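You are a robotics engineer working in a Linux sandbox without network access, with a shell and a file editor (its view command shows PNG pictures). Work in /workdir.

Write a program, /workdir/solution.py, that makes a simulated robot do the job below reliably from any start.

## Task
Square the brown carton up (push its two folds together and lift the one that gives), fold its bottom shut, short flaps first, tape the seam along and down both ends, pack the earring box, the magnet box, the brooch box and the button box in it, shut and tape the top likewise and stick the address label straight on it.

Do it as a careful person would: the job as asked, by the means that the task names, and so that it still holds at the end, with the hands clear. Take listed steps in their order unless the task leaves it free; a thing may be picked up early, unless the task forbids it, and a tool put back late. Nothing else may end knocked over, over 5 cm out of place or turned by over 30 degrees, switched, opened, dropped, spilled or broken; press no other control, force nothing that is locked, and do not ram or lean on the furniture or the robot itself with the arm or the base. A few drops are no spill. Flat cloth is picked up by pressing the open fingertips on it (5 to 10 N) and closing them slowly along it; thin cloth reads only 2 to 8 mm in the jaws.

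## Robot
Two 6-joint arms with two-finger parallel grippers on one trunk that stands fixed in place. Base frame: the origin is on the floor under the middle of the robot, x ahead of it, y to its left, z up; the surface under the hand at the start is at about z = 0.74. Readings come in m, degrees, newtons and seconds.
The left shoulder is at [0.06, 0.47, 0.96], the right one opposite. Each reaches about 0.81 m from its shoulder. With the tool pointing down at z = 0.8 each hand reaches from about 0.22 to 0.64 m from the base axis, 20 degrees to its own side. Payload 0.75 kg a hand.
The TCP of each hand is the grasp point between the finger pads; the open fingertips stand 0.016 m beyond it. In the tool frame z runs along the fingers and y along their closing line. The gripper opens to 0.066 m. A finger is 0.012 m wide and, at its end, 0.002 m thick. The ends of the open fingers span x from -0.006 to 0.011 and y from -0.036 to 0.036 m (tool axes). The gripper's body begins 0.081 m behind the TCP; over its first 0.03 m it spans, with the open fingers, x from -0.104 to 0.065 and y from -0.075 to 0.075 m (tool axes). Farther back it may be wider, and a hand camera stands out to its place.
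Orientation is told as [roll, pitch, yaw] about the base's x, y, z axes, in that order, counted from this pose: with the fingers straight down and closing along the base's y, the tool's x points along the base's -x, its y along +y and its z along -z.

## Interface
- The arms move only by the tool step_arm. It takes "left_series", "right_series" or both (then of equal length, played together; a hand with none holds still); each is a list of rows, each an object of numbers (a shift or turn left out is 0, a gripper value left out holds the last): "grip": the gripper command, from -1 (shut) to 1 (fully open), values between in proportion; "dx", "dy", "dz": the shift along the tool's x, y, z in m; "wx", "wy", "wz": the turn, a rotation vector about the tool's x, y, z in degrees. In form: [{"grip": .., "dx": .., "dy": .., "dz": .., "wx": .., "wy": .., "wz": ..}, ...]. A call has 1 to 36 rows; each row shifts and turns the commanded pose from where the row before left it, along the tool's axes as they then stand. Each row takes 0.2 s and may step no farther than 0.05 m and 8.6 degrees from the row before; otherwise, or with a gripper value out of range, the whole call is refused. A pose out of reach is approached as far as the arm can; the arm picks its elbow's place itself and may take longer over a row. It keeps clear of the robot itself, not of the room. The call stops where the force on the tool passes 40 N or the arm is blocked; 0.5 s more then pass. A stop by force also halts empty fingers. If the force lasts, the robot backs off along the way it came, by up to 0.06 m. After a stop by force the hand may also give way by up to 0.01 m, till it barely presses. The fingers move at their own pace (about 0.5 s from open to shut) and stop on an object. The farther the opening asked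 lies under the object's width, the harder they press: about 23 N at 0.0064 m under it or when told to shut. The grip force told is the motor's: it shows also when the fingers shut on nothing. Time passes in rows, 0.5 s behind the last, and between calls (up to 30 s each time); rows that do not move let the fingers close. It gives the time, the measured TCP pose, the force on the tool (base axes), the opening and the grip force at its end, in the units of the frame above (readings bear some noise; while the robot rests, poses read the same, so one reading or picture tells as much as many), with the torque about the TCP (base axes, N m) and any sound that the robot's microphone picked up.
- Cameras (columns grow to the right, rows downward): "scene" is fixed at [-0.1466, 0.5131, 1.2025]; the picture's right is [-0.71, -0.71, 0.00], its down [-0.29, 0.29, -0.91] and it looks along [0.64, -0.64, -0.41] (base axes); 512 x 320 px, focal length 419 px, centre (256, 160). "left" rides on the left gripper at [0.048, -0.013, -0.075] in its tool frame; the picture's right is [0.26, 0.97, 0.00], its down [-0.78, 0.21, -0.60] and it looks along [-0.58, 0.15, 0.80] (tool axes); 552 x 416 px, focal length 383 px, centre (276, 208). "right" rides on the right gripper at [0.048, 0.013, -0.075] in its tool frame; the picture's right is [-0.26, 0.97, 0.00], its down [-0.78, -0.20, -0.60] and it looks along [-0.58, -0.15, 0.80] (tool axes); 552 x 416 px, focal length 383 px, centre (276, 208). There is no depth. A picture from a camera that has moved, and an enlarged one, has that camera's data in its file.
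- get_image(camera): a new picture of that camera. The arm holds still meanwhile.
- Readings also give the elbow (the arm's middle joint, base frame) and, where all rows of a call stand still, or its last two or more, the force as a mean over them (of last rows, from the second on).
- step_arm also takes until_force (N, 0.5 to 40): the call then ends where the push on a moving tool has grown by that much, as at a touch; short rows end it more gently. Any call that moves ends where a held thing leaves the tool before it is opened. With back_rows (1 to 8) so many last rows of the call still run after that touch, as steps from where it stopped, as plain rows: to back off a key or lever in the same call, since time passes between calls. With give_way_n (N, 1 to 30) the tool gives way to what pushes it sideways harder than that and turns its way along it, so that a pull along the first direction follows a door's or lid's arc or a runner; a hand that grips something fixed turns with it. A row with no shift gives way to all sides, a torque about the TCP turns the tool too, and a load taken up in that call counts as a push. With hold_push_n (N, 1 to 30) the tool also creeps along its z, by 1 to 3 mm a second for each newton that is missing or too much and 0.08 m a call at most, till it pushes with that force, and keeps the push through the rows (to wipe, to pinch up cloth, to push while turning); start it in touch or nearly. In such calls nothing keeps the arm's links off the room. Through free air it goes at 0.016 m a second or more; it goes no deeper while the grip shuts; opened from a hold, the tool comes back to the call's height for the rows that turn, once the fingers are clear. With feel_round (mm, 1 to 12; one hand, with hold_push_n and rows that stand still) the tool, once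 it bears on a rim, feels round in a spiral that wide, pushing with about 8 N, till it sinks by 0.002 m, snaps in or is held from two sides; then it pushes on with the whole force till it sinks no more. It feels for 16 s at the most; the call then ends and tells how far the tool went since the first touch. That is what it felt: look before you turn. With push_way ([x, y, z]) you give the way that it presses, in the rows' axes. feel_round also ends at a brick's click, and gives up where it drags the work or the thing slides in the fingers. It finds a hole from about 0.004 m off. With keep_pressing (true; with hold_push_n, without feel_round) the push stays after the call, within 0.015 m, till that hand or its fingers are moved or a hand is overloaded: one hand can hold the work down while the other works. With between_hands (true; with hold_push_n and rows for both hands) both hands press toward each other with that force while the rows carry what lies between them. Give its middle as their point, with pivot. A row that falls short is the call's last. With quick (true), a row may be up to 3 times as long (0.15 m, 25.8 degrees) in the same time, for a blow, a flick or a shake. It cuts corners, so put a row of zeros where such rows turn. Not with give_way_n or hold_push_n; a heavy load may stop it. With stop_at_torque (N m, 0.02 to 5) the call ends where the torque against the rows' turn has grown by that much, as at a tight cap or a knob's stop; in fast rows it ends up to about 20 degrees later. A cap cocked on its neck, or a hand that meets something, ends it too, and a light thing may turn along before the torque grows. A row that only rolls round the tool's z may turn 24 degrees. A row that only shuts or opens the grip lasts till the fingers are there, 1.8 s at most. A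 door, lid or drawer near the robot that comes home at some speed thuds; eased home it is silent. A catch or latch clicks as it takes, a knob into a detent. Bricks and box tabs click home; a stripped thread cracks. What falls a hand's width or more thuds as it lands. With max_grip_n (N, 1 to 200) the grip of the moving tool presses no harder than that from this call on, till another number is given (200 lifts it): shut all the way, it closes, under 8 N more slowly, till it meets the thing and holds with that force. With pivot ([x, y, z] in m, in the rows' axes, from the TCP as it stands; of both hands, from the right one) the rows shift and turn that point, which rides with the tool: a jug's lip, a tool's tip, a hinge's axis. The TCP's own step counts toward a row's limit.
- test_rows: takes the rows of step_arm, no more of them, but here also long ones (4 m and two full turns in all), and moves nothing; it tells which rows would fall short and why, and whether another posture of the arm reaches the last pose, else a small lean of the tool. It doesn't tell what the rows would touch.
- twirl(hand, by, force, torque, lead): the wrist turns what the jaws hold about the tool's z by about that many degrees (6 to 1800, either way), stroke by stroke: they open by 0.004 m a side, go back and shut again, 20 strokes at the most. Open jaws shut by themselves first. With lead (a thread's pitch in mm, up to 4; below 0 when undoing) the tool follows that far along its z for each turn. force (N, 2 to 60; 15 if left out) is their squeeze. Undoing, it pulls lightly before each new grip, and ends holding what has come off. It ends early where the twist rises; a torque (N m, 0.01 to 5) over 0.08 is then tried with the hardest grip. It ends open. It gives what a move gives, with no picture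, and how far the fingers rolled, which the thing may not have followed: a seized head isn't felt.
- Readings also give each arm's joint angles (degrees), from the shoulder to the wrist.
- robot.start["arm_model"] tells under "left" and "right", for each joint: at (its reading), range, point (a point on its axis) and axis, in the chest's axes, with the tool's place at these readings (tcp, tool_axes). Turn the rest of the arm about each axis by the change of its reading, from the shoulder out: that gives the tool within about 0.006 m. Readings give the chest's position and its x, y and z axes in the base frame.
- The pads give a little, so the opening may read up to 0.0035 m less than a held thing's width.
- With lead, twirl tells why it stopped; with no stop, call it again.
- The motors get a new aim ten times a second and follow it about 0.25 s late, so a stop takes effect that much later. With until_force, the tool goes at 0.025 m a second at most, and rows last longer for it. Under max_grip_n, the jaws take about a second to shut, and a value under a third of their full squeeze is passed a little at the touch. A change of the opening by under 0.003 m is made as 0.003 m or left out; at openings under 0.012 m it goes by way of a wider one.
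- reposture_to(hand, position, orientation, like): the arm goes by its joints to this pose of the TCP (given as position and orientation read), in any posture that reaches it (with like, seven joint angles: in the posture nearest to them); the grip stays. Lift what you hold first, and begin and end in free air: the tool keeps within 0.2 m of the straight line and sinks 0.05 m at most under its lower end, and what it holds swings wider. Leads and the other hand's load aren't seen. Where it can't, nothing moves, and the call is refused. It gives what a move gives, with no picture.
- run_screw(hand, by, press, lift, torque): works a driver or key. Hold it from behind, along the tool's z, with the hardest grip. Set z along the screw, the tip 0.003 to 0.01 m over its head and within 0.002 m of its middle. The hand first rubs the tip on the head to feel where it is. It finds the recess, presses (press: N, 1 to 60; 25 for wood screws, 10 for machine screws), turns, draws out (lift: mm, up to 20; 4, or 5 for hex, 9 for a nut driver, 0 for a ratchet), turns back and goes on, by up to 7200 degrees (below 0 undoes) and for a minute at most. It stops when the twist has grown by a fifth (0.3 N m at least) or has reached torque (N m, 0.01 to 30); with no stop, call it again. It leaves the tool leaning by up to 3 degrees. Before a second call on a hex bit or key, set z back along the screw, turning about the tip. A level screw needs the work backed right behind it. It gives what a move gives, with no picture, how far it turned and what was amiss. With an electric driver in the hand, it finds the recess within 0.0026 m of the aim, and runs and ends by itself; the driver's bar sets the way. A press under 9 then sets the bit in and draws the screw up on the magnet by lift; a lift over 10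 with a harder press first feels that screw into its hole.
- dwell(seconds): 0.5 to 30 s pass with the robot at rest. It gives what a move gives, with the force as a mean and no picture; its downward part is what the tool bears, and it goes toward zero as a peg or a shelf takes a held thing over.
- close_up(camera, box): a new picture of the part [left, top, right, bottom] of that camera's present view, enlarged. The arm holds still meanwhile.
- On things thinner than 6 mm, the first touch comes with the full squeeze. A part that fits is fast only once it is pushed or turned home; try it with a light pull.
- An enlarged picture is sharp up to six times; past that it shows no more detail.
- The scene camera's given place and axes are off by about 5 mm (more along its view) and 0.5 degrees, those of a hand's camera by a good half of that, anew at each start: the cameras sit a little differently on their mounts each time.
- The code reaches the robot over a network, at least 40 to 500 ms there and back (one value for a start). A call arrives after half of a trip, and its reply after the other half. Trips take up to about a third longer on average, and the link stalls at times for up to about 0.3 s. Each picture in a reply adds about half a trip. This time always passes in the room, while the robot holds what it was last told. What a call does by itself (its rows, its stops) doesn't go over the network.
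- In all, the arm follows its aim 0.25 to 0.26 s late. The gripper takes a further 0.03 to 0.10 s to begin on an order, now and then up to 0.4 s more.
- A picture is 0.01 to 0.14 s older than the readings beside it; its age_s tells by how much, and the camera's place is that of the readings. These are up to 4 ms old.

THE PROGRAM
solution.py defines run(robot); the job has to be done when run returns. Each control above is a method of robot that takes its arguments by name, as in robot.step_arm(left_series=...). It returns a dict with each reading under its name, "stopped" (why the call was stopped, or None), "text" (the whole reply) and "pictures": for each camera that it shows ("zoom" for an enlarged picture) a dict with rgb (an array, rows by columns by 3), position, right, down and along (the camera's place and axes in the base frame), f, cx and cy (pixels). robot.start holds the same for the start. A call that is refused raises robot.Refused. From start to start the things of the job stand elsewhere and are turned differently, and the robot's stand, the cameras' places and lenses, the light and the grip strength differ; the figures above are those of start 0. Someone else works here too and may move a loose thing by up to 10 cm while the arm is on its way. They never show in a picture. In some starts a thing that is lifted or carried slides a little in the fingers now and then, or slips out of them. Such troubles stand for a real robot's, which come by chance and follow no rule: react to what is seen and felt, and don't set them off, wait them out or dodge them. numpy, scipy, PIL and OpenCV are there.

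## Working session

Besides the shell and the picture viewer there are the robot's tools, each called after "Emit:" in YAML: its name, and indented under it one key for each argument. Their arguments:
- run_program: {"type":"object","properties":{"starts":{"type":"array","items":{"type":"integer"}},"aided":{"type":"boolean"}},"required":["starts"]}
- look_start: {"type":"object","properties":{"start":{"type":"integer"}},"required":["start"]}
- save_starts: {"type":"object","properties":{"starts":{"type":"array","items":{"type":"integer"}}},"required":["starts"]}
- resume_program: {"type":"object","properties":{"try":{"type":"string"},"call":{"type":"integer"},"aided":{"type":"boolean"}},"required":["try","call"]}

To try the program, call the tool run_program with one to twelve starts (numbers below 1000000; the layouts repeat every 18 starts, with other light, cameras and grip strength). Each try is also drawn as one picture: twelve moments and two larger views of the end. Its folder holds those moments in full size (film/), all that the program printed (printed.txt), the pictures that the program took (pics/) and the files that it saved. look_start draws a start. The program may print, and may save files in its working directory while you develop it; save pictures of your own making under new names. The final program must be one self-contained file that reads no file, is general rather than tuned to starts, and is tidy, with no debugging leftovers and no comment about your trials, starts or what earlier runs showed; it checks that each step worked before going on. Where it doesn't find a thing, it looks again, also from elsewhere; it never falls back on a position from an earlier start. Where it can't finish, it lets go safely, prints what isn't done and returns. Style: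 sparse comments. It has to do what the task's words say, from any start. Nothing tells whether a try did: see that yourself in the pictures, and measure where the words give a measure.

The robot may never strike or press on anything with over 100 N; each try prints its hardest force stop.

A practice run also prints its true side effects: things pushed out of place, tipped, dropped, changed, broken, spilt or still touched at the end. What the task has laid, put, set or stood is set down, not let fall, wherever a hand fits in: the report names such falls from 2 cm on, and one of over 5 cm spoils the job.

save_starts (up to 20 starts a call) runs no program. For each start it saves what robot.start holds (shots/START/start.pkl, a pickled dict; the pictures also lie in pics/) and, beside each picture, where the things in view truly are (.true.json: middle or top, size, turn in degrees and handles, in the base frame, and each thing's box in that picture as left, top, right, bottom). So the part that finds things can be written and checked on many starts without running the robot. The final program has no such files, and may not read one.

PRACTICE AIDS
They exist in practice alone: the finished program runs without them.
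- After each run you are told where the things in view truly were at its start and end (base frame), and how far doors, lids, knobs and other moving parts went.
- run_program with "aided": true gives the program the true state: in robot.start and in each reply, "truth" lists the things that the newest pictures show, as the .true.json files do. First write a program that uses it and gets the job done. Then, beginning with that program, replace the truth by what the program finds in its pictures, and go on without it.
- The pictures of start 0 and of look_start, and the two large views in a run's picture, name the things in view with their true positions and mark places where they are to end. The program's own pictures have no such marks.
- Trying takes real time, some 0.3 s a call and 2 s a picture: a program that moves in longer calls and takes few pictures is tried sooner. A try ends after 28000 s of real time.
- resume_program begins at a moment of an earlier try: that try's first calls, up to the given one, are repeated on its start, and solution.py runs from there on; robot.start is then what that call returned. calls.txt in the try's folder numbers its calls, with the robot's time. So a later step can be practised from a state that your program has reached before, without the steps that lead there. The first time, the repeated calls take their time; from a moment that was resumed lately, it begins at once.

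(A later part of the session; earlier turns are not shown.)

View /workdir/tmp/s0.png

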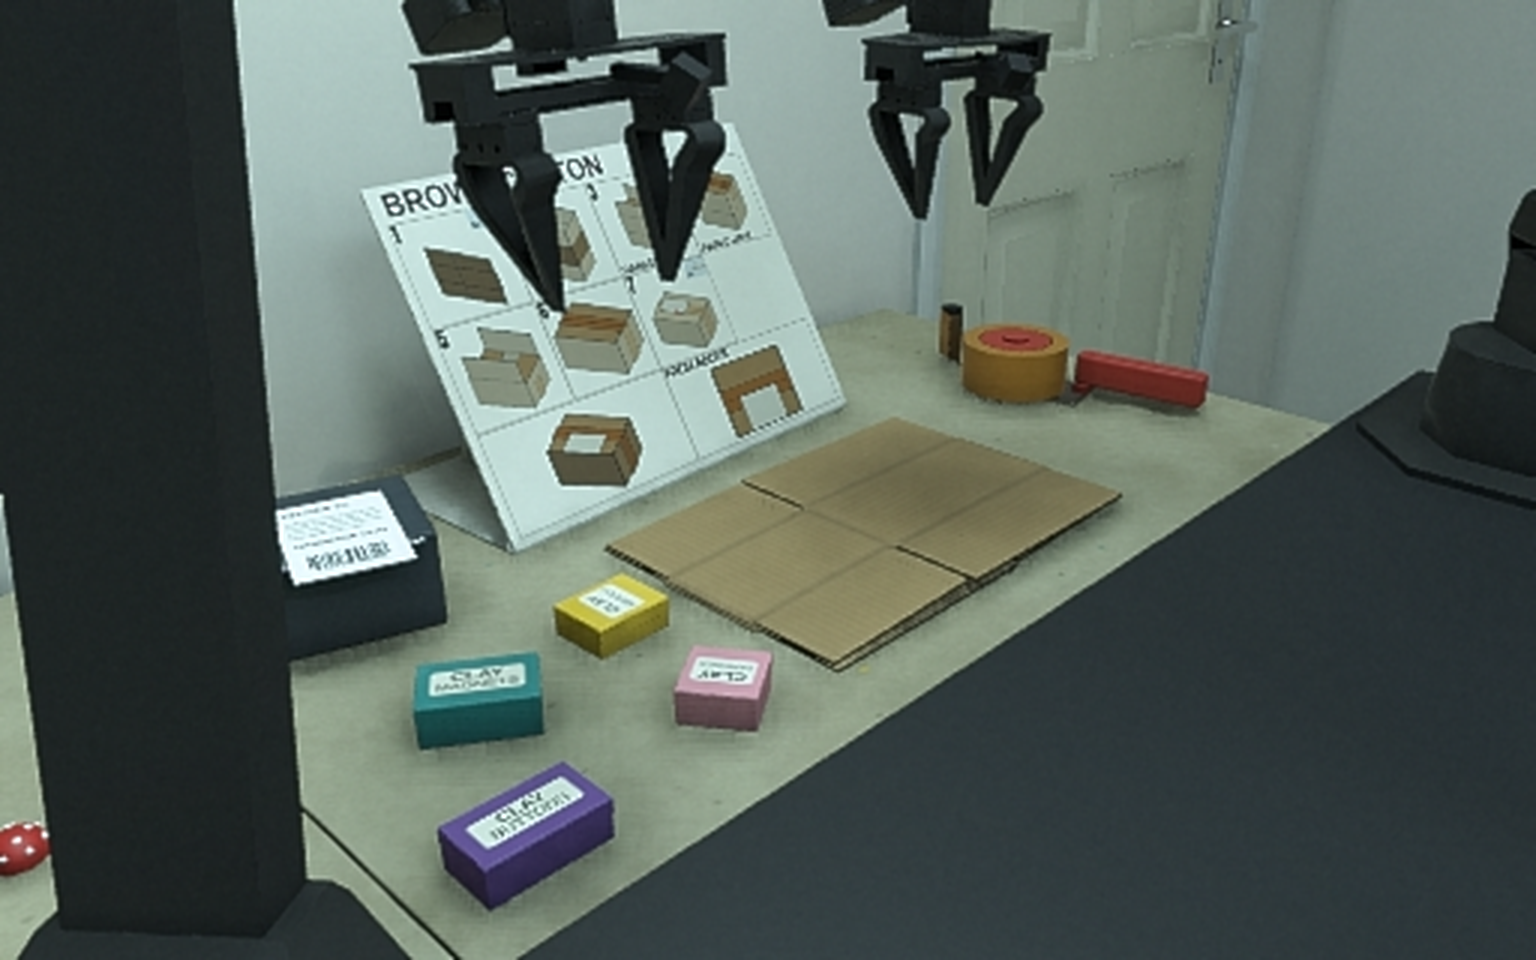

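View /workdir/tmp/scenes0.png

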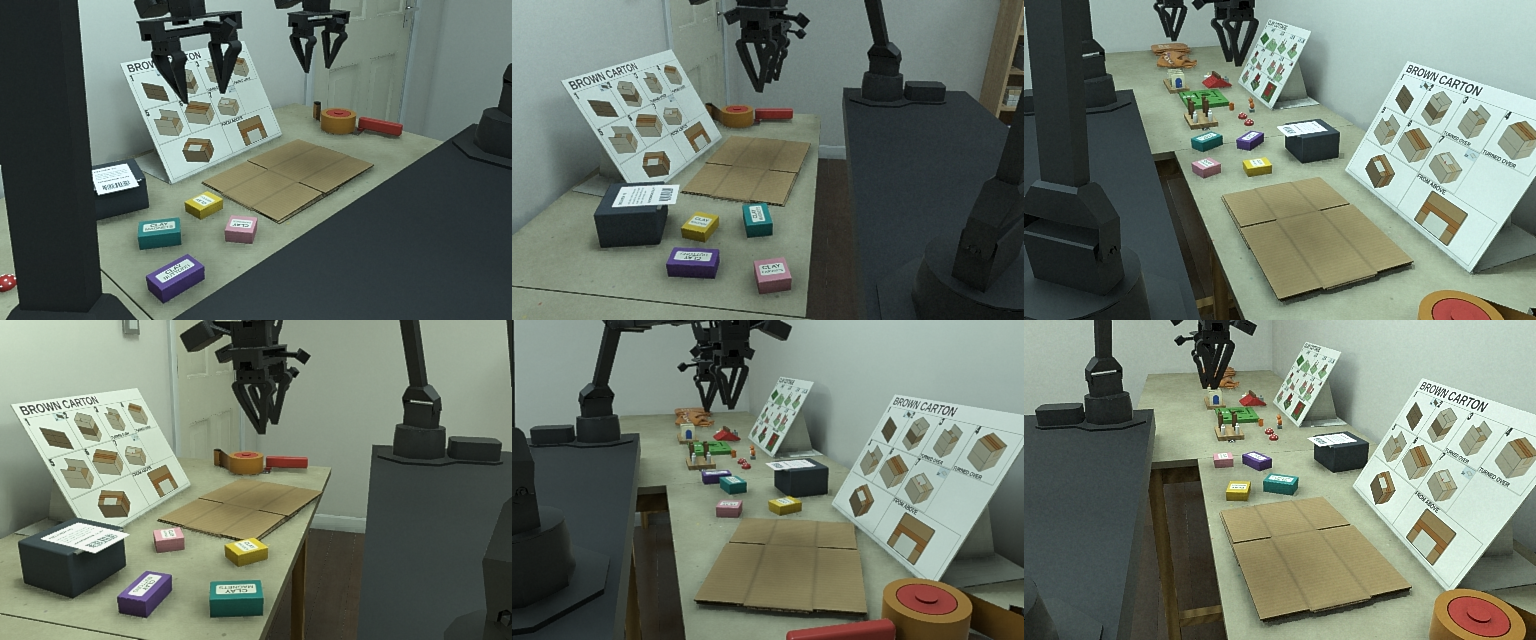

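View /workdir/tmp/scenes1.png

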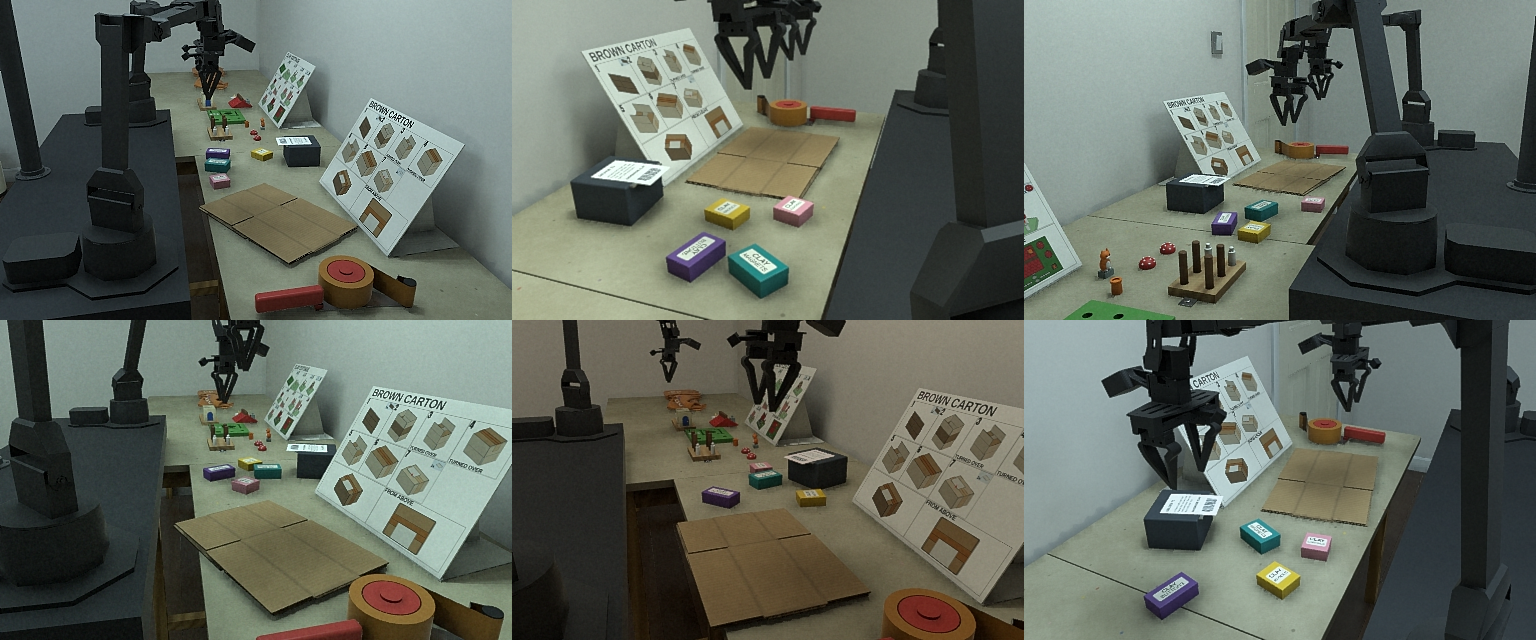

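View /workdir/tmp/scenes2.png

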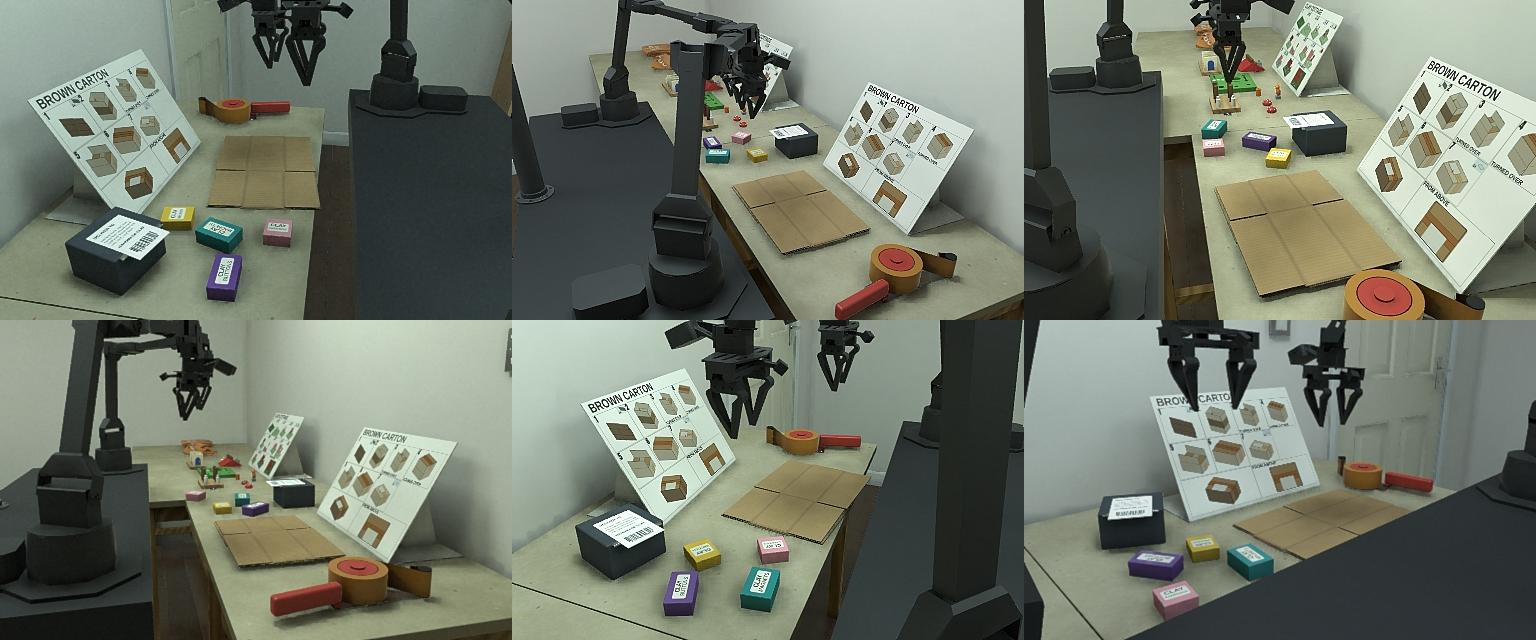

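```bash
cd /workdir; python3 -c "
import json,pickle
import numpy as np
for s in range(18):
    T={}
    for c in ['scene','left','right']:
        for t in json.load(open(f'shots/{s}/pics/000_{c}.true.json'))['things']:
            T[t['name']]=t
    d=pickle.load(open(f'shots/{s}/start.pkl','rb'))
    print('---',s,'cam',d['pictures']['scene']['position'],d['pictures']['scene']['f'],d['pictures']['left']['f'],'chest',d['chest position'],d['chest axes'][0], d['left_position'],d['right_position'])
    for n,t in T.items():
        if 'flap' in n or 'wall' in n or 'inside' in n: continue
        print('   ',n,t.get('centre',t.get('top')),t.get('size'),t.get('yaw'),t.get('tilt'),t.get('handles',''))
"
```

```text
--- 0 cam [-0.1466  0.5131  1.2025] 418.9 383.2 chest [-0.0001, 0.0, 0.9599] [1.0, 0.0004, 0.0] [0.3225, 0.1468, 1.0449] [0.3736, -0.1879, 1.0254]
    brown carton [0.439, -0.115, 0.742] [0.21, 0.096, 0.004] -90.0 0 
    earring box [0.343, 0.064, 0.753] [0.052, 0.052, 0.026] 35.0 0 
    magnet box [0.44, 0.181, 0.755] [0.075, 0.05, 0.03] -123.0 0 
    brooch box [0.465, 0.057, 0.752] [0.05, 0.062, 0.024] 2.0 0 
    button box [0.318, 0.231, 0.754] [0.08, 0.045, 0.028] -91.0 0 
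    address label [0.595, 0.182, 0.815] [0.076, 0.114, 0.0] -108.0 0 
--- 1 cam [0.2439 0.8301 1.1932] 397.4 383.2 chest [-0.0, -0.0, 0.9599] [1.0, 0.0004, 0.0] [0.3316, 0.2548, 1.0598] [0.349, -0.0575, 1.0082]
    brown carton [0.426, -0.021, 0.742] [0.21, 0.096, 0.004] -97.0 0 
    earring box [0.309, 0.33, 0.753] [0.052, 0.052, 0.026] -161.0 0 
    magnet box [0.36, 0.175, 0.755] [0.075, 0.05, 0.03] -72.0 0 
    brooch box [0.467, 0.209, 0.752] [0.05, 0.062, 0.024] 169.0 0 
    button box [0.445, 0.319, 0.754] [0.08, 0.045, 0.028] 4.0 0 
    address label [0.567, 0.21, 0.815] [0.076, 0.114, 0.0] -76.0 0 
    carton leaflet [0.684, -0.096, 0.873] [0.42, 0.193, 0.265] -101.0 0 
--- 2 cam [ 0.1231 -0.8781  1.2095] 425.3 383.2 chest [-0.0001, 0.0001, 0.9599] [1.0, 0.0, 0.0] [0.2631, 0.1225, 1.0759] [0.3137, -0.1632, 1.0747]
    brown carton [0.43, -0.161, 0.742] [0.21, 0.096, 0.004] -90.0 0 
    earring box [0.305, 0.08, 0.753] [0.052, 0.052, 0.026] -69.0 0 
    magnet box [0.344, 0.245, 0.755] [0.075, 0.05, 0.03] -152.0 0 
    brooch box [0.425, 0.039, 0.752] [0.05, 0.062, 0.024] -92.0 0 
    button box [0.462, 0.209, 0.754] [0.08, 0.045, 0.028] 41.0 0 
    address label [0.57, 0.094, 0.815] [0.076, 0.114, 0.0] -90.0 0 
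--- 3 cam [0.1751 0.7432 1.0981] 439.6 383.2 chest [0.0, 0.0001, 0.96] [1.0, 0.0, 0.0] [0.3294, 0.1301, 1.0063] [0.3879, -0.156, 0.9793]
    brown carton [0.477, -0.15, 0.742] [0.21, 0.096, 0.004] -105.0 0 
    earring box [0.54, 0.028, 0.753] [0.052, 0.052, 0.026] 124.0 0 
    magnet box [0.351, 0.196, 0.755] [0.075, 0.05, 0.03] 19.0 0 
    brooch box [0.382, 0.037, 0.752] [0.05, 0.062, 0.024] 137.0 0 
    button box [0.485, 0.216, 0.754] [0.08, 0.045, 0.028] 89.0 0 
    address label [0.607, 0.178, 0.815] [0.076, 0.114, 0.0] -100.0 0 
--- 4 cam [ 0.2362 -0.9859  1.0929] 439.6 383.2 chest [0.0002, -0.0001, 0.9601] [1.0, 0.0004, 0.0] [0.3503, 0.0523, 0.9889] [0.3644, -0.2051, 1.0222]
    brown carton [0.479, -0.226, 0.742] [0.21, 0.096, 0.004] -113.0 0 
    earring box [0.385, -0.035, 0.753] [0.052, 0.052, 0.026] 159.0 0 
    magnet box [0.426, 0.149, 0.755] [0.075, 0.05, 0.03] -79.0 0 
    brooch box [0.515, -0.047, 0.752] [0.05, 0.062, 0.024] 108.0 0 
    button box [0.394, 0.244, 0.754] [0.08, 0.045, 0.028] 3.0 0 
    address label [0.572, 0.095, 0.815] [0.076, 0.114, 0.0] -85.0 0 
    label feeder [0.598, 0.097, 0.777] [0.12, 0.118, 0.075] -85.0 0 
--- 5 cam [ 0.2611 -0.8194  1.1654] 409.0 383.2 chest [0.0001, 0.0002, 0.9598] [1.0, 0.0, 0.0] [0.3264, 0.1378, 1.0042] [0.3254, -0.1397, 1.0549]
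    brown carton [0.456, -0.104, 0.742] [0.21, 0.096, 0.004] -86.0 0 
    earring box [0.369, 0.282, 0.753] [0.052, 0.052, 0.026] -91.0 0 
    magnet box [0.487, 0.079, 0.755] [0.075, 0.05, 0.03] 148.0 0 
    brooch box [0.381, 0.07, 0.752] [0.05, 0.062, 0.024] 163.0 0 
    button box [0.46, 0.252, 0.754] [0.08, 0.045, 0.028] -63.0 0 
    address label [0.665, 0.21, 0.815] [0.076, 0.114, 0.0] -82.0 0 
--- 6 cam [ 0.1591 -1.2043  1.3185] 439.6 383.2 chest [-0.0, -0.0001, 0.9599] [1.0, 0.0, 0.0] [0.2769, 0.0864, 1.067] [0.2647, -0.1187, 1.0735]
    brown carton [0.387, -0.141, 0.742] [0.21, 0.096, 0.004] -61.0 0 
    earring box [0.307, 0.031, 0.753] [0.052, 0.052, 0.026] 9.0 0 
    magnet box [0.317, 0.154, 0.755] [0.075, 0.05, 0.03] 155.0 0 
    brooch box [0.486, 0.232, 0.752] [0.05, 0.062, 0.024] 33.0 0 
    button box [0.331, 0.261, 0.754] [0.08, 0.045, 0.028] 162.0 0 
    address label [0.585, 0.18, 0.815] [0.076, 0.114, 0.0] -97.0 0 
--- 7 cam [0.1233 0.6914 1.1387] 439.6 383.2 chest [-0.0002, 0.0002, 0.96] [1.0, 0.0, 0.0] [0.3345, 0.1158, 1.0128] [0.3661, -0.2021, 0.9922]
    brown carton [0.424, -0.137, 0.742] [0.21, 0.096, 0.004] -92.0 0 
    earring box [0.3, 0.025, 0.753] [0.052, 0.052, 0.026] -105.0 0 
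    magnet box [0.302, 0.204, 0.755] [0.075, 0.05, 0.03] 148.0 0 
    brooch box [0.407, 0.068, 0.752] [0.05, 0.062, 0.024] -104.0 0 
    button box [0.398, 0.2, 0.754] [0.08, 0.045, 0.028] 75.0 0 
    address label [0.581, 0.086, 0.815] [0.076, 0.114, 0.0] -86.0 0 
    carton leaflet [0.672, -0.213, 0.873] [0.42, 0.193, 0.265] -90.0 0 
--- 8 cam [0.0249 1.0883 1.1236] 439.6 383.2 chest [-0.0002, 0.0, 0.9601] [1.0, 0.0, 0.0] [0.3438, 0.086, 0.9885] [0.3188, -0.1546, 1.0288]
    brown carton [0.451, -0.196, 0.742] [0.21, 0.096, 0.004] -100.0 0 
    earring box [0.292, 0.025, 0.753] [0.052, 0.052, 0.026] 2.0 0 
    magnet box [0.402, 0.117, 0.755] [0.075, 0.05, 0.03] 74.0 0 
    brooch box [0.369, 0.248, 0.752] [0.05, 0.062, 0.024] -7.0 0 
    button box [0.452, 0.225, 0.754] [0.08, 0.045, 0.028] -76.0 0 
    address label [0.57, 0.094, 0.815] [0.076, 0.114, 0.0] -90.0 0 
    label feeder [0.596, 0.094, 0.777] [0.12, 0.118, 0.075] -90.0 0 
--- 9 cam [ 0.2296 -0.9694  1.1126] 401.0 383.2 chest [0.0, 0.0001, 0.9601] [1.0, 0.0004, 0.0] [0.3482, 0.0633, 0.9755] [0.3505, -0.2288, 1.0762]
    earring box [0.388, -0.003, 0.753] [0.052, 0.052, 0.026] 129.0 0 
    magnet box [0.467, 0.093, 0.755] [0.075, 0.05, 0.03] 174.0 0 
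    brooch box [0.432, 0.183, 0.752] [0.05, 0.062, 0.024] -158.0 0 
    button box [0.331, 0.109, 0.754] [0.08, 0.045, 0.028] 22.0 0 
    address label [0.587, 0.109, 0.815] [0.076, 0.114, 0.0] -109.0 0 
    label feeder [0.612, 0.1, 0.777] [0.12, 0.118, 0.075] -109.0 0 
--- 10 cam [ 0.2096 -0.8927  1.1281] 421.7 383.2 chest [-0.0001, 0.0002, 0.9601] [1.0, 0.0, 0.0] [0.3473, 0.6891, 0.9719] [0.4107, -0.2504, 1.0283]
    earring box [0.544, 0.218, 0.753] [0.052, 0.052, 0.026] -89.0 0 
    magnet box [0.528, 0.126, 0.755] [0.075, 0.05, 0.03] -165.0 0 
    brooch box [0.593, -0.025, 0.752] [0.05, 0.062, 0.024] 81.0 0 
    button box [0.39, 0.041, 0.754] [0.08, 0.045, 0.028] -48.0 0 
    address label [0.642, 0.103, 0.815] [0.076, 0.114, 0.0] -71.0 0 
    cottage lawn [0.48, 0.695, 0.748] [0.196, 0.152, 0.016] -90.0 0 
    corner log [0.396, 0.46, 0.779] [0.014, 0.014, 0.068] -90.0 0 
--- 11 cam [0.0967 0.8036 1.2715] 418.5 383.2 chest [0.0, -0.0001, 0.96] [1.0, 0.0004, 0.0] [0.4594, 0.3798, 1.0016] [0.3502, -0.0476, 0.9919]
    brown carton [0.409, -0.05, 0.742] [0.21, 0.096, 0.004] -79.0 0 
    earring box [0.338, 0.158, 0.753] [0.052, 0.052, 0.026] -170.0 0 
    magnet box [0.457, 0.178, 0.755] [0.075, 0.05, 0.03] 155.0 0 
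    brooch box [0.365, 0.278, 0.752] [0.05, 0.062, 0.024] -105.0 0 
    button box [0.512, 0.394, 0.754] [0.08, 0.045, 0.028] -104.0 0 
    address label [0.595, 0.212, 0.815] [0.076, 0.114, 0.0] -69.0 0 
    toadstool cap [0.51, 0.525, 0.749] [0.032, 0.032, 0.018] 90.0 0 
    label feeder [0.619, 0.222, 0.777] [0.12, 0.118, 0.075] -69.0 0 
--- 12 cam [0.2331 0.6892 1.2398] 401.1 383.2 chest [-0.0001, 0.0001, 0.9601] [1.0, 0.0004, 0.0] [0.2784, 0.0826, 1.0761] [0.3725, -0.1901, 1.0267]
    brown carton [0.374, -0.123, 0.742] [0.21, 0.096, 0.004] -82.0 0 
    earring box [0.315, 0.07, 0.753] [0.052, 0.052, 0.026] -178.0 0 
    magnet box [0.425, 0.1, 0.755] [0.075, 0.05, 0.03] -18.0 0 
    brooch box [0.524, 0.059, 0.752] [0.05, 0.062, 0.024] -79.0 0 
    button box [0.386, 0.204, 0.754] [0.08, 0.045, 0.028] -86.0 0 
    address label [0.551, 0.201, 0.815] [0.076, 0.114, 0.0] -105.0 0 
    carton leaflet [0.7, -0.11, 0.873] [0.42, 0.193, 0.265] -93.0 0 
--- 13 cam [-0.0501 -1.0929  1.41  ] 439.6 383.2 chest [-0.0001, -0.0002, 0.9599] [1.0, 0.0004, 0.0] [0.3866, 0.1585, 0.9731] [0.3428, -0.0872, 1.0091]
    brown carton [0.43, -0.111, 0.742] [0.21, 0.096, 0.004] -90.0 0 
    earring box [0.453, 0.294, 0.753] [0.052, 0.052, 0.026] 125.0 0 
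    magnet box [0.326, 0.18, 0.755] [0.075, 0.05, 0.03] -27.0 0 
    brooch box [0.451, 0.141, 0.752] [0.05, 0.062, 0.024] -177.0 0 
    button box [0.336, 0.277, 0.754] [0.08, 0.045, 0.028] 90.0 0 
    address label [0.57, 0.144, 0.815] [0.076, 0.114, 0.0] -90.0 0 
    label feeder [0.596, 0.144, 0.777] [0.12, 0.118, 0.075] -90.0 0 
--- 14 cam [ 0.228  -0.9214  1.229 ] 439.6 383.2 chest [-0.0, -0.0, 0.9601] [1.0, 0.0, 0.0] [0.3333, 0.1208, 1.023] [0.3271, -0.1357, 1.0224]
    brown carton [0.414, -0.161, 0.742] [0.21, 0.096, 0.004] -85.0 0 
    earring box [0.3, 0.119, 0.753] [0.052, 0.052, 0.026] 178.0 0 
    magnet box [0.315, 0.235, 0.755] [0.075, 0.05, 0.03] -115.0 0 
    brooch box [0.449, 0.022, 0.752] [0.05, 0.062, 0.024] -26.0 0 
    button box [0.422, 0.128, 0.754] [0.08, 0.045, 0.028] 142.0 0 
    address label [0.545, 0.095, 0.815] [0.076, 0.114, 0.0] -88.0 0 
    label feeder [0.571, 0.096, 0.777] [0.12, 0.118, 0.075] -88.0 0 
--- 15 cam [ 0.1855 -1.1737  1.1106] 439.6 383.2 chest [-0.0001, -0.0, 0.9598] [1.0, 0.0004, 0.0] [0.3501, 0.2298, 1.0719] [0.2807, -0.0735, 1.0577]
    brown carton [0.48, -0.061, 0.742] [0.21, 0.096, 0.004] -90.0 0 
    earring box [0.337, 0.339, 0.753] [0.052, 0.052, 0.026] 143.0 0 
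    magnet box [0.482, 0.235, 0.755] [0.075, 0.05, 0.03] 79.0 0 
    brooch box [0.4, 0.157, 0.752] [0.05, 0.062, 0.024] -179.0 0 
    button box [0.498, 0.111, 0.754] [0.08, 0.045, 0.028] 36.0 0 
    address label [0.62, 0.194, 0.815] [0.076, 0.114, 0.0] -90.0 0 
    toadstool stem [0.396, 0.516, 0.768] [0.014, 0.014, 0.046] -90.0 0 
    label feeder [0.646, 0.194, 0.777] [0.12, 0.118, 0.075] -90.0 0 
--- 16 cam [0.113  0.7304 1.2132] 417.3 383.2 chest [-0.0, 0.0, 0.9598] [1.0, 0.0, 0.0] [0.3678, 0.2002, 1.0371] [0.2813, -0.0695, 1.0574]
    brown carton [0.379, -0.086, 0.742] [0.21, 0.096, 0.004] -97.0 0 
    earring box [0.35, 0.101, 0.753] [0.052, 0.052, 0.026] 33.0 0 
    magnet box [0.327, 0.217, 0.755] [0.075, 0.05, 0.03] -82.0 0 
    brooch box [0.47, 0.165, 0.752] [0.05, 0.062, 0.024] 54.0 0 
    button box [0.446, 0.275, 0.754] [0.08, 0.045, 0.028] -67.0 0 
    address label [0.59, 0.217, 0.815] [0.076, 0.114, 0.0] -108.0 0 
    label feeder [0.615, 0.209, 0.777] [0.12, 0.118, 0.075] -108.0 0 
--- 17 cam [-0.2063  0.4647  1.1042] 439.6 383.2 chest [0.0002, 0.0002, 0.9599] [1.0, 0.0, 0.0] [0.3435, 0.0856, 1.0412] [0.3664, -0.2013, 0.9831]
    brown carton [0.395, -0.163, 0.742] [0.21, 0.096, 0.004] -91.0 0 
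    earring box [0.325, 0.188, 0.753] [0.052, 0.052, 0.026] -99.0 0 
    magnet box [0.344, 0.031, 0.755] [0.075, 0.05, 0.03] -8.0 0 
    brooch box [0.449, 0.06, 0.752] [0.05, 0.062, 0.024] 69.0 0 
    button box [0.442, 0.158, 0.754] [0.08, 0.045, 0.028] 34.0 0 
    address label [0.585, 0.13, 0.815] [0.076, 0.114, 0.0] -117.0 0 
    carton leaflet [0.688, -0.214, 0.873] [0.42, 0.193, 0.265] -91.0 0 
```

```bash
cd /workdir; mkdir -p dev; cat > dev/base0.py <<'EOF'
import json
import numpy as np
from scipy.spatial.transform import Rotation as Rot
from PIL import Image
R0 = np.diag([-1.0, 1.0, -1.0])
def rpy(r, p, y):
    return Rot.from_euler('xyz', [r, p, y], degrees=True).as_matrix() @ R0
def pose(rd, h):
    return np.array(rd[h + '_position']), rpy(*rd[h + '_orientation'])
def rows_between(p0, Ra, p1, Rb, step=0.03, turn=7.0, grip=None):
    rv = Rot.from_matrix(Ra.T @ Rb).as_rotvec(degrees=True)
    n = max(1, int(np.ceil(np.linalg.norm(p1 - p0) / step)), int(np.ceil(np.linalg.norm(rv) / turn)))
    rows = []
    R = Ra.copy()
    for i in range(n):
        d = R.T @ (p1 - p0) / n
        r = dict(dx=d[0], dy=d[1], dz=d[2], wx=rv[0] / n, wy=rv[1] / n, wz=rv[2] / n)
        r = {k: float(v) for k, v in r.items()}
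        if grip is not None: r['grip'] = grip
        rows.append(r)
        R = R @ Rot.from_rotvec(rv / n, degrees=True).as_matrix()
    return rows
def save(p, name):
    Image.fromarray(p['rgb']).save(name + '.png')
    json.dump({k: (v.tolist() if hasattr(v, 'tolist') else v) for k, v in p.items() if k != 'rgb'}, open(name + '.json', 'w'))
EOF
cat dev/base0.py > solution.py; cat >> solution.py <<'EOF'
def run(robot):
    rd = robot.start
    print([m for m in dir(robot) if not m.startswith('_')])
    def go(h, p, R, **k):
        nonlocal rd
        p0, Ra = pose(rd, h)
        rd = robot.step_arm(**{h + '_series': rows_between(p0, Ra, np.array(p), R, **k)})
        print('want', p, 'got', rd[h + '_position'], rd[h + '_orientation'], rd['stopped'], rd['clock'], list(rd['pictures']))
    go('right', [0.36, -0.2, 1.05], rpy(0, -25, 0))
    print(rd['text'])
    print(rd.keys())
    r = robot.get_image(camera='right'); print(r['text']); print(r.keys())
    r = robot.close_up(camera='scene', box=[115, 35, 290, 190]); print(r['text'])
    r = robot.close_up(camera='scene', box=[300, 85, 415, 150]); print(r['text'])
    go('right', [0.42, -0.2, 1.05], rpy(0, -25, 0))
    r = robot.get_image(camera='right')
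    go('right', [0.40, -0.50, 1.0], rpy(0, 0, 0))
    r = robot.get_image(camera='right')
    print(json.dumps(r.get('truth')))
    go('right', [0.44, -0.50, 0.95], rpy(0, 15, 0))
    r = robot.get_image(camera='right')
    print(json.dumps(r.get('truth')))
    go('left', [0.48, 0.16, 0.93], rpy(0, 0, 0))
    r = robot.get_image(camera='left')
    print(json.dumps(r.get('truth')))
    for i in range(3):
        rd = robot.step_arm(left_series=[{}]); print(rd['left_position'], rd['left_orientation'], rd['left_force'])
EOF
```

```text
(no output)
```

Emit:
run_program:
  starts: [0]
  aided: true

```text
start 0: the program ran to its end; ended at 15 s after 15 calls; force stops 0; side effects: none; picture: runs/003_start0/film.png
truly, at the start (base frame, m): brown carton middle [0.439, -0.115, 0.742], turned -90.0 degrees; earring box middle [0.343, 0.064, 0.753], turned 35.0 degrees; brown carton inside top [0.397, -0.115, 0.818], turned -90.0 degrees; magnet box middle [0.44, 0.181, 0.755], turned -123.0 degrees; brooch box middle [0.465, 0.057, 0.752], turned 2.0 degrees; button box middle [0.318, 0.231, 0.754], turned -91.0 degrees; address label middle [0.595, 0.182, 0.815], turned -108.0 degrees; brown carton back bottom flap middle [0.353, -0.265, 0.751], turned to 0.0 degrees (shut 90.0, open 0.0); brown carton front bottom flap middle [0.353, -0.115, 0.742], turned to 0.0 degrees (shut 90.0, open 0.0); brown carton left bottom flap middle [0.357, -0.085, 0.748], turned to 0.0 degrees (shut 90.0, open 0.0); brown carton back wall middle [0.439, -0.265, 0.751], turned to 178.0 degrees (shut 90.0, open 0.0); brown carton left wall middle [0.439, -0.085, 0.748], turned to 2.0 degrees (shut 90.0, open 0.0); brown carton right bottom flap middle [0.357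, -0.295, 0.744], turned to -0.0 degrees (shut 90.0, open 0.0); brown carton back top flap middle [0.525, -0.265, 0.751], turned to 0.0 degrees (shut 90.0, open 0.0); brown carton front top flap middle [0.526, -0.115, 0.742], turned to 0.0 degrees (shut 90.0, open 0.0); brown carton left top flap middle [0.522, -0.085, 0.748], turned to 0.0 degrees (shut 90.0, open 0.0)
truly, at the end (base frame, m): brown carton middle [0.439, -0.115, 0.742], turned -90.0 degrees; earring box middle [0.343, 0.064, 0.753], turned 35.0 degrees; brown carton inside top [0.397, -0.115, 0.818], turned -90.0 degrees; magnet box middle [0.44, 0.181, 0.755], turned -123.0 degrees; brooch box middle [0.465, 0.057, 0.752], turned 2.0 degrees; button box middle [0.318, 0.231, 0.754], turned -91.0 degrees; address label middle [0.595, 0.182, 0.815], turned -108.0 degrees; red tape gun middle [0.51, -0.553, 0.769], turned 10.0 degrees; label feeder middle [0.62, 0.174, 0.777], turned -108.0 degrees; brown carton right wall middle [0.439, -0.295, 0.744], turned to 2.0 degrees (shut 90.0, open 0.0); brown carton right bottom flap middle [0.357, -0.295, 0.744], turned to -0.0 degrees (shut 90.0, open 0.0); brown carton back wall middle [0.439, -0.265, 0.751], turned to 178.0 degrees (shut 90.0, open 0.0); brown carton left wall middle [0.439, -0.085, 0.748], turned to 2.0 degrees (shut 90.0, open 0.0); brown carton left top flap middle [0.522, -0.085, 0.748], turned to 0.0 degrees (shut 90.0, open 0.0); brown carton back top flap middle [0.525, -0.265, 0.751], turned to 0.0 degrees (shut 90.0, open 0.0); brown carton back bottom flap middle [0.353, -0.265, 0.751], turned to 0.0 degrees (shut 90.0, open 0.0)
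truly, parts that move: brown carton back bottom flap turns from 90 (shut) to 0 (open) degrees: 0 at the start, 0 to 0 on the way, 0 at the end; brown carton front bottom flap turns from 90 (shut) to 0 (open) degrees: 0 at the start, 0 to 0 on the way, 0 at the end; brown carton left bottom flap turns from 90 (shut) to 0 (open) degrees: 0 at the start, 0 to 0 on the way, 0 at the end; brown carton back wall turns from 90 (shut) to 0 (open) degrees: 178 at the start, 178 to 178 on the way, 178 at the end; brown carton left wall turns from 90 (shut) to 0 (open) degrees: 2 at the start, 2 to 2 on the way, 2 at the end; brown carton right bottom flap turns from 90 (shut) to 0 (open) degrees: -0 at the start, -0 to -0 on the way, -0 at the end; brown carton back top flap turns from 90 (shut) to 0 (open) degrees: 0 at the start, 0 to 0 on the way, 0 at the end; brown carton front top flap turns from 90 (shut) to 0 (open) degrees: 0 at the start, 0 to 0 on the way, 0 at the end
44, 0.181, 0.755], "size": [0.075, 0.05, 0.03], "yaw": -123.0, "tilt": 0, "foot_top_z": [0.74, 0.77]}, {"name": "brooch box", "centre": [0.465, 0.057, 0.752], "size": [0.05, 0.062, 0.024], "yaw": 2.0, "tilt": 0, "foot_top_z": [0.74, 0.764]}, {"name": "button box", "centre": [0.318, 0.231, 0.754], "size": [0.08, 0.045, 0.028], "yaw": -91.0, "tilt": 0, "foot_top_z": [0.74, 0.768]}, {"name": "address label", "centre": [0.595, 0.182, 0.815], "size": [0.076, 0.114, 0.0], "yaw": -108.0, "tilt": 0, "foot_top_z": [0.814, 0.816]}, {"name": "red tape gun", "centre": [0.51, -0.553, 0.769], "size": [0.307, 0.125, 0.058], "yaw": 10.0, "tilt": 0, "foot_top_z": [0.74, 0.798], "handles": [[0.42, -0.586, 0.769]]}, {"name": "label feeder", "centre": [0.62, 0.174, 0.777], "size": [0.12, 0.118, 0.075], "yaw": -108.0, "tilt":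 0, "foot_top_z": [0.74, 0.815]}, {"name": "brown carton right wall", "centre": [0.439, -0.295, 0.744], "moves": "turns", "axis": [-1.0, 0.0, 0.0], "pivot": [0.439, -0.22, 0.743], "now": 2.0, "shut_open": [90.0, 0.0]}, {"name": "brown carton right bottom flap", "centre": [0.357, -0.295, 0.744], "handles": [[0.327, -0.271, 0.744]], "moves": "turns", "axis": [0.0, 1.0, -0.03], "pivot": [0.395, -0.295, 0.744], "now": -0.0, "shut_open": [90.0, 0.0]}, {"name": "brown carton back wall", "centre": [0.439, -0.265, 0.751], "moves": "turns", "axis": [-1.0, 0.0, 0.0], "pivot": [0.439, -0.37, 0.749], "now": 178.0, "shut_open": [90.0, 0.0]}, {"name": "brown carton left wall", "centre": [0.439, -0.085, 0.748], "moves": "turns", "axis": [-1.0, 0.0, 0.0], "pivot": [0.439, -0.16, 0.749], "now": 2.0, "shut_open": [90.0, 0.0]}, {"name": "brown carton left top flap", "centre": [0.522, -0.085, 0.748], "handles": [[0.551, -0.085, 0.748]], "moves": "turns", "axis": [0.0, 1.0, -0.03], "pivot": [0.484, -0.085, 0.748], "now": 0.0, "shut_open": [90.0, 0.0]}, {"name": "brown carton back top flap", "centre": [0.525, -0.265, 0.751], "handles": [[0.555, -0.265, 0.751]], "moves": "turns", "axis": [0.0, 1.0, 0.0], "pivot": [0.487, -0.265, 0.751], "now": 0.0, "shut_open": [90.0, 0.0]}, {"name": "brown carton back bottom flap", "centre": [0.353, -0.265, 0.751], "handles": [[0.323, -0.299, 0.751]], "moves": "turns", "axis": [0.0, -1.0, 0.0], "pivot": [0.391, -0.265, 0.751], "now": 0.0, "shut_open": [90.0, 0.0]}]
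[0.478, 0.1595, 0.9309] [0.0, 0.3, -0.2] [-13.8, 8.9, -1.6]
[0.4782, 0.1594, 0.9311] [0.0, 0.2, -0.2] [-11.6, 8.8, -2.0]
[0.4784, 0.1593, 0.9312] [0.0, 0.2, -0.2] [-11.6, 7.5, -1.8]
```

```bash
cd /workdir; ls -R runs/003_start0; cut -c1-400 runs/003_start0/printed.txt; cat runs/003_start0/calls.txt
```

```text
runs/003_start0:
calls.txt
film
film.png
pics
printed.txt
solution.py

runs/003_start0/film:
00_0s.png
01_0s.png
02_7s.png
03_7s.png
04_7s.png
05_7s.png
06_13s.png
07_13s.png
08_13s.png
09_13s.png
10_15s.png
11_15s.png

runs/003_start0/pics:
000_left.json
000_left.png
000_right.json
000_right.png
000_scene.json
000_scene.png
002_right.json
002_right.png
003_zoom.json
003_zoom.png
004_zoom.json
004_zoom.png
006_right.json
006_right.png
009_right.json
009_right.png
011_right.json
011_right.png
013_left.json
013_left.png
['Refused', 'start']
want [0.36, -0.2, 1.05] got [0.361, -0.1987, 1.0462] [-0.6, -24.3, 0.2] None 1.5 []
clock: 1.5
left_position: [0.3225, 0.1469, 1.045]
left_orientation: [0.7, 0.4, -0.1]
left_force: [-2.8, 3.1, -2.3]
left_torque: [-0.26, -0.1, -0.03]
left_finger_gap: 0.066
left_finger_force: 0.0
left_joint angles: [50.9, 11.7, 0.0, 77.7, -0.1, 91.4, 50.8]
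left_elbow: [0.1352, 0.377, 1.2421]
right_position: [0.361, -0.1987, 1.0462]
right_orientation: [-0.6, -24.3, 0.2]
right_force: [6.6, 10.2, 3.9]
right_torque: [-0.18, 0.22, -0.09]
right_finger_gap: 0.066
right_finger_force: 0.1
right_joint angles: [51.3, -1.5, 0.0, 97.9, -20.3, 69.5, 55.9]
right_elbow: [0.092, -0.43, 1.2611]
right joints allow a turn about the tool's z of: [110.0, -230.0]
chest position: [-0.0001, 0.0, 0.9599]
chest axes: [[1.0, 0.0, 0.0], [0.0, 1.0, 0.0], [0.0, 0.0, 1.0]]
dict_keys(['stopped', 'text', 'clock', 'left_position', 'left_orientation', 'left_force', 'left_torque', 'left_finger_gap', 'left_finger_force', 'left_joint angles', 'left_elbow', 'right_position', 'right_orientation', 'right_force', 'right_torque', 'right_finger_gap', 'right_finger_force', 'right_joint angles', 'right_elbow', "right joints allow a turn about the tool's z of", 'chest position', 'c
taken
dict_keys(['stopped', 'text', 'taken', 'truth', 'pictures'])
2.06 times; it has an f, cx and cy of its own
4.45 times; it has an f, cx and cy of its own
want [0.42, -0.2, 1.05] got [0.4134, -0.2038, 1.0559] [0.2, -25.4, -0.1] None 3.7 []
want [0.4, -0.5, 1.0] got [0.4048, -0.4953, 0.9965] [1.0, -0.8, 0.2] None 7.0 []
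[{"name": "brown carton", "centre": [0.439, -0.115, 0.742], "size": [0.21, 0.096, 0.004], "yaw": -90.0, "tilt": 0, "foot_top_z": [0.74, 0.743]}, {"name": "earring box", "centre": [0.343, 0.064, 0.753], "size": [0.052, 0.052, 0.026], "yaw": 35.0, "tilt": 0, "foot_top_z": [0.74, 0.766]}, {"name": "brown carton inside", "top": [0.397, -0.115, 0.818], "size": [0.198, 0.138], "yaw": -90.0}, {"name": "m
want [0.44, -0.5, 0.95] got [0.4388, -0.5018, 0.9498] [0.4, 15.1, 0.0] None 8.7 []
[{"name": "brown carton", "centre": [0.439, -0.115, 0.742], "size": [0.21, 0.096, 0.004], "yaw": -90.0, "tilt": 0, "foot_top_z": [0.74, 0.743]}, {"name": "earring box", "centre": [0.343, 0.064, 0.753], "size": [0.052, 0.052, 0.026], "yaw": 35.0, "tilt": 0, "foot_top_z": [0.74, 0.766]}, {"name": "brown carton inside", "top": [0.397, -0.115, 0.818], "size": [0.198, 0.138], "yaw": -90.0}, {"name": "m
want [0.48, 0.16, 0.93] got [0.477, 0.1601, 0.9312] [0.1, 0.4, -0.2] None 11.2 []
[{"name": "brown carton", "centre": [0.439, -0.115, 0.742], "size": [0.21, 0.096, 0.004], "yaw": -90.0, "tilt": 0, "foot_top_z": [0.74, 0.743]}, {"name": "earring box", "centre": [0.343, 0.064, 0.753], "size": [0.052, 0.052, 0.026], "yaw": 35.0, "tilt": 0, "foot_top_z": [0.74, 0.766]}, {"name": "brown carton inside", "top": [0.397, -0.115, 0.818], "size": [0.198, 0.138], "yaw": -90.0}, {"name": "m
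[0.478, 0.1595, 0.9309] [0.0, 0.3, -0.2] [-13.8, 8.9, -1.6]
[0.4782, 0.1594, 0.9311] [0.0, 0.2, -0.2] [-11.6, 8.8, -2.0]
[0.4784, 0.1593, 0.9312] [0.0, 0.2, -0.2] [-11.6, 7.5, -1.8]
1 1.5 s step_arm
2 1.7 s get_image
3 2.0 s close_up
4 2.4 s close_up
5 3.7 s step_arm
6 3.9 s get_image
7 7.0 s step_arm
8 7.2 s get_image
9 8.7 s step_arm
10 9.0 s get_image
11 11.2 s step_arm
12 11.5 s get_image
13 12.5 s step_arm
14 13.5 s step_arm
15 14.4 s step_arm
```

View /workdir/runs/003_start0/film.png

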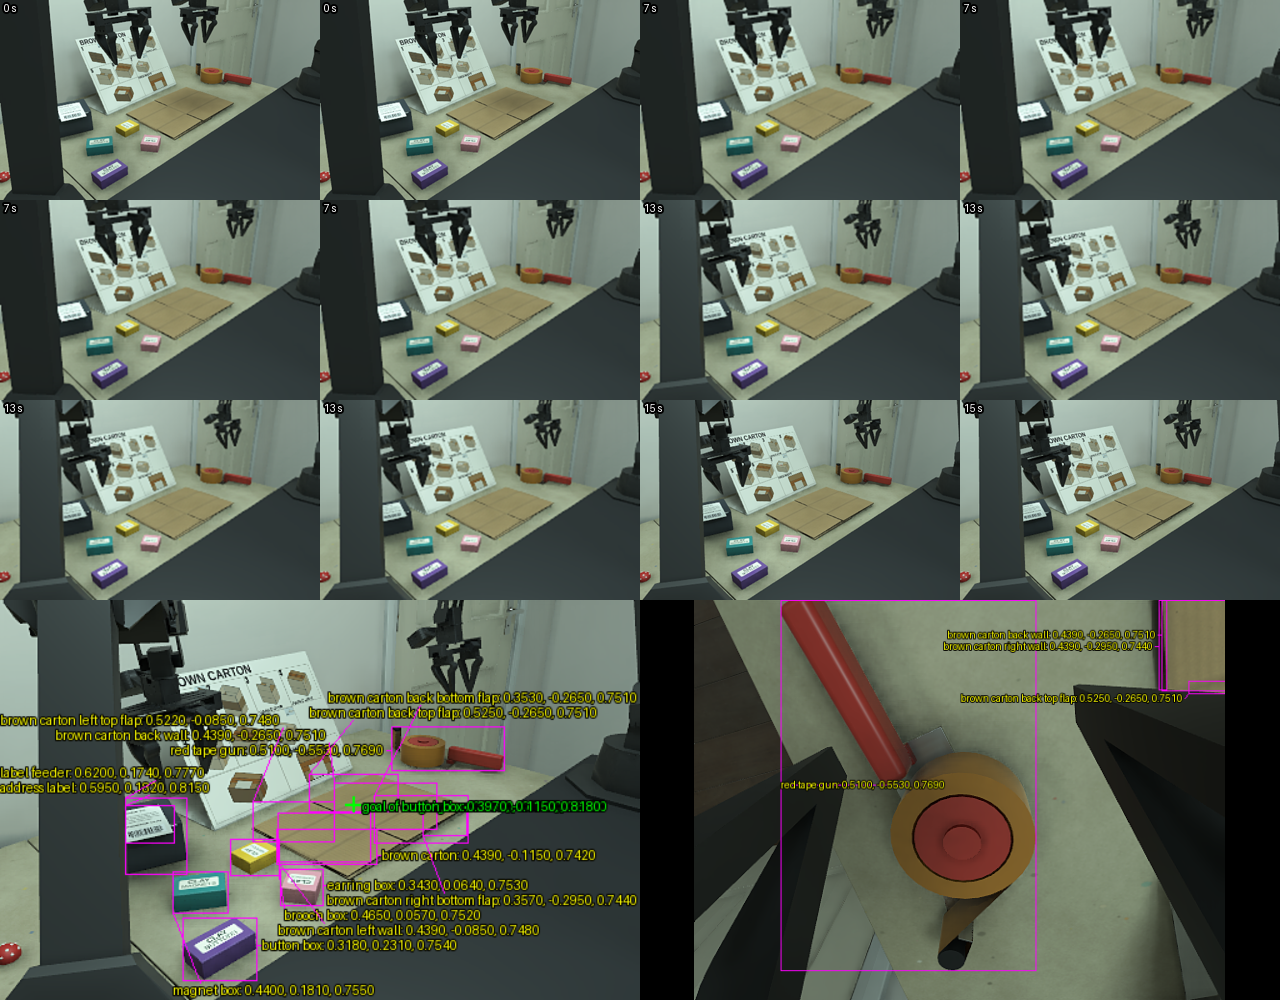

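```bash
cd /workdir; cat > dev/mont.py <<'EOF'
import sys
from PIL import Image, ImageDraw
# usage: mont.py out cols scale files...   (suffix :r rotates 180)
out, cols, sc = sys.argv[1], int(sys.argv[2]), float(sys.argv[3])
ims=[]
for f in sys.argv[4:]:
    rot=f.endswith(':r')
    if rot: f=f[:-2]
    im=Image.open(f).convert('RGB')
    if rot: im=im.rotate(180)
    im=im.resize((int(im.width*sc),int(im.height*sc)),Image.LANCZOS)
    ImageDraw.Draw(im).text((3,3),f.split('/')[-1],fill=(255,255,0))
    ims.append(im)
w=max(i.width for i in ims);h=max(i.height for i in ims)
W=Image.new('RGB',(w*cols,h*((len(ims)+cols-1)//cols)))
for i,im in enumerate(ims): W.paste(im,((i%cols)*w,(i//cols)*h))
W.save(out)
EOF
P=runs/003_start0/pics; python3 dev/mont.py tmp/m.png 2 1.5 $P/006_right.png:r $P/009_right.png:r $P/004_zoom.png $P/013_left.png:r
```

```text
(no output)
```

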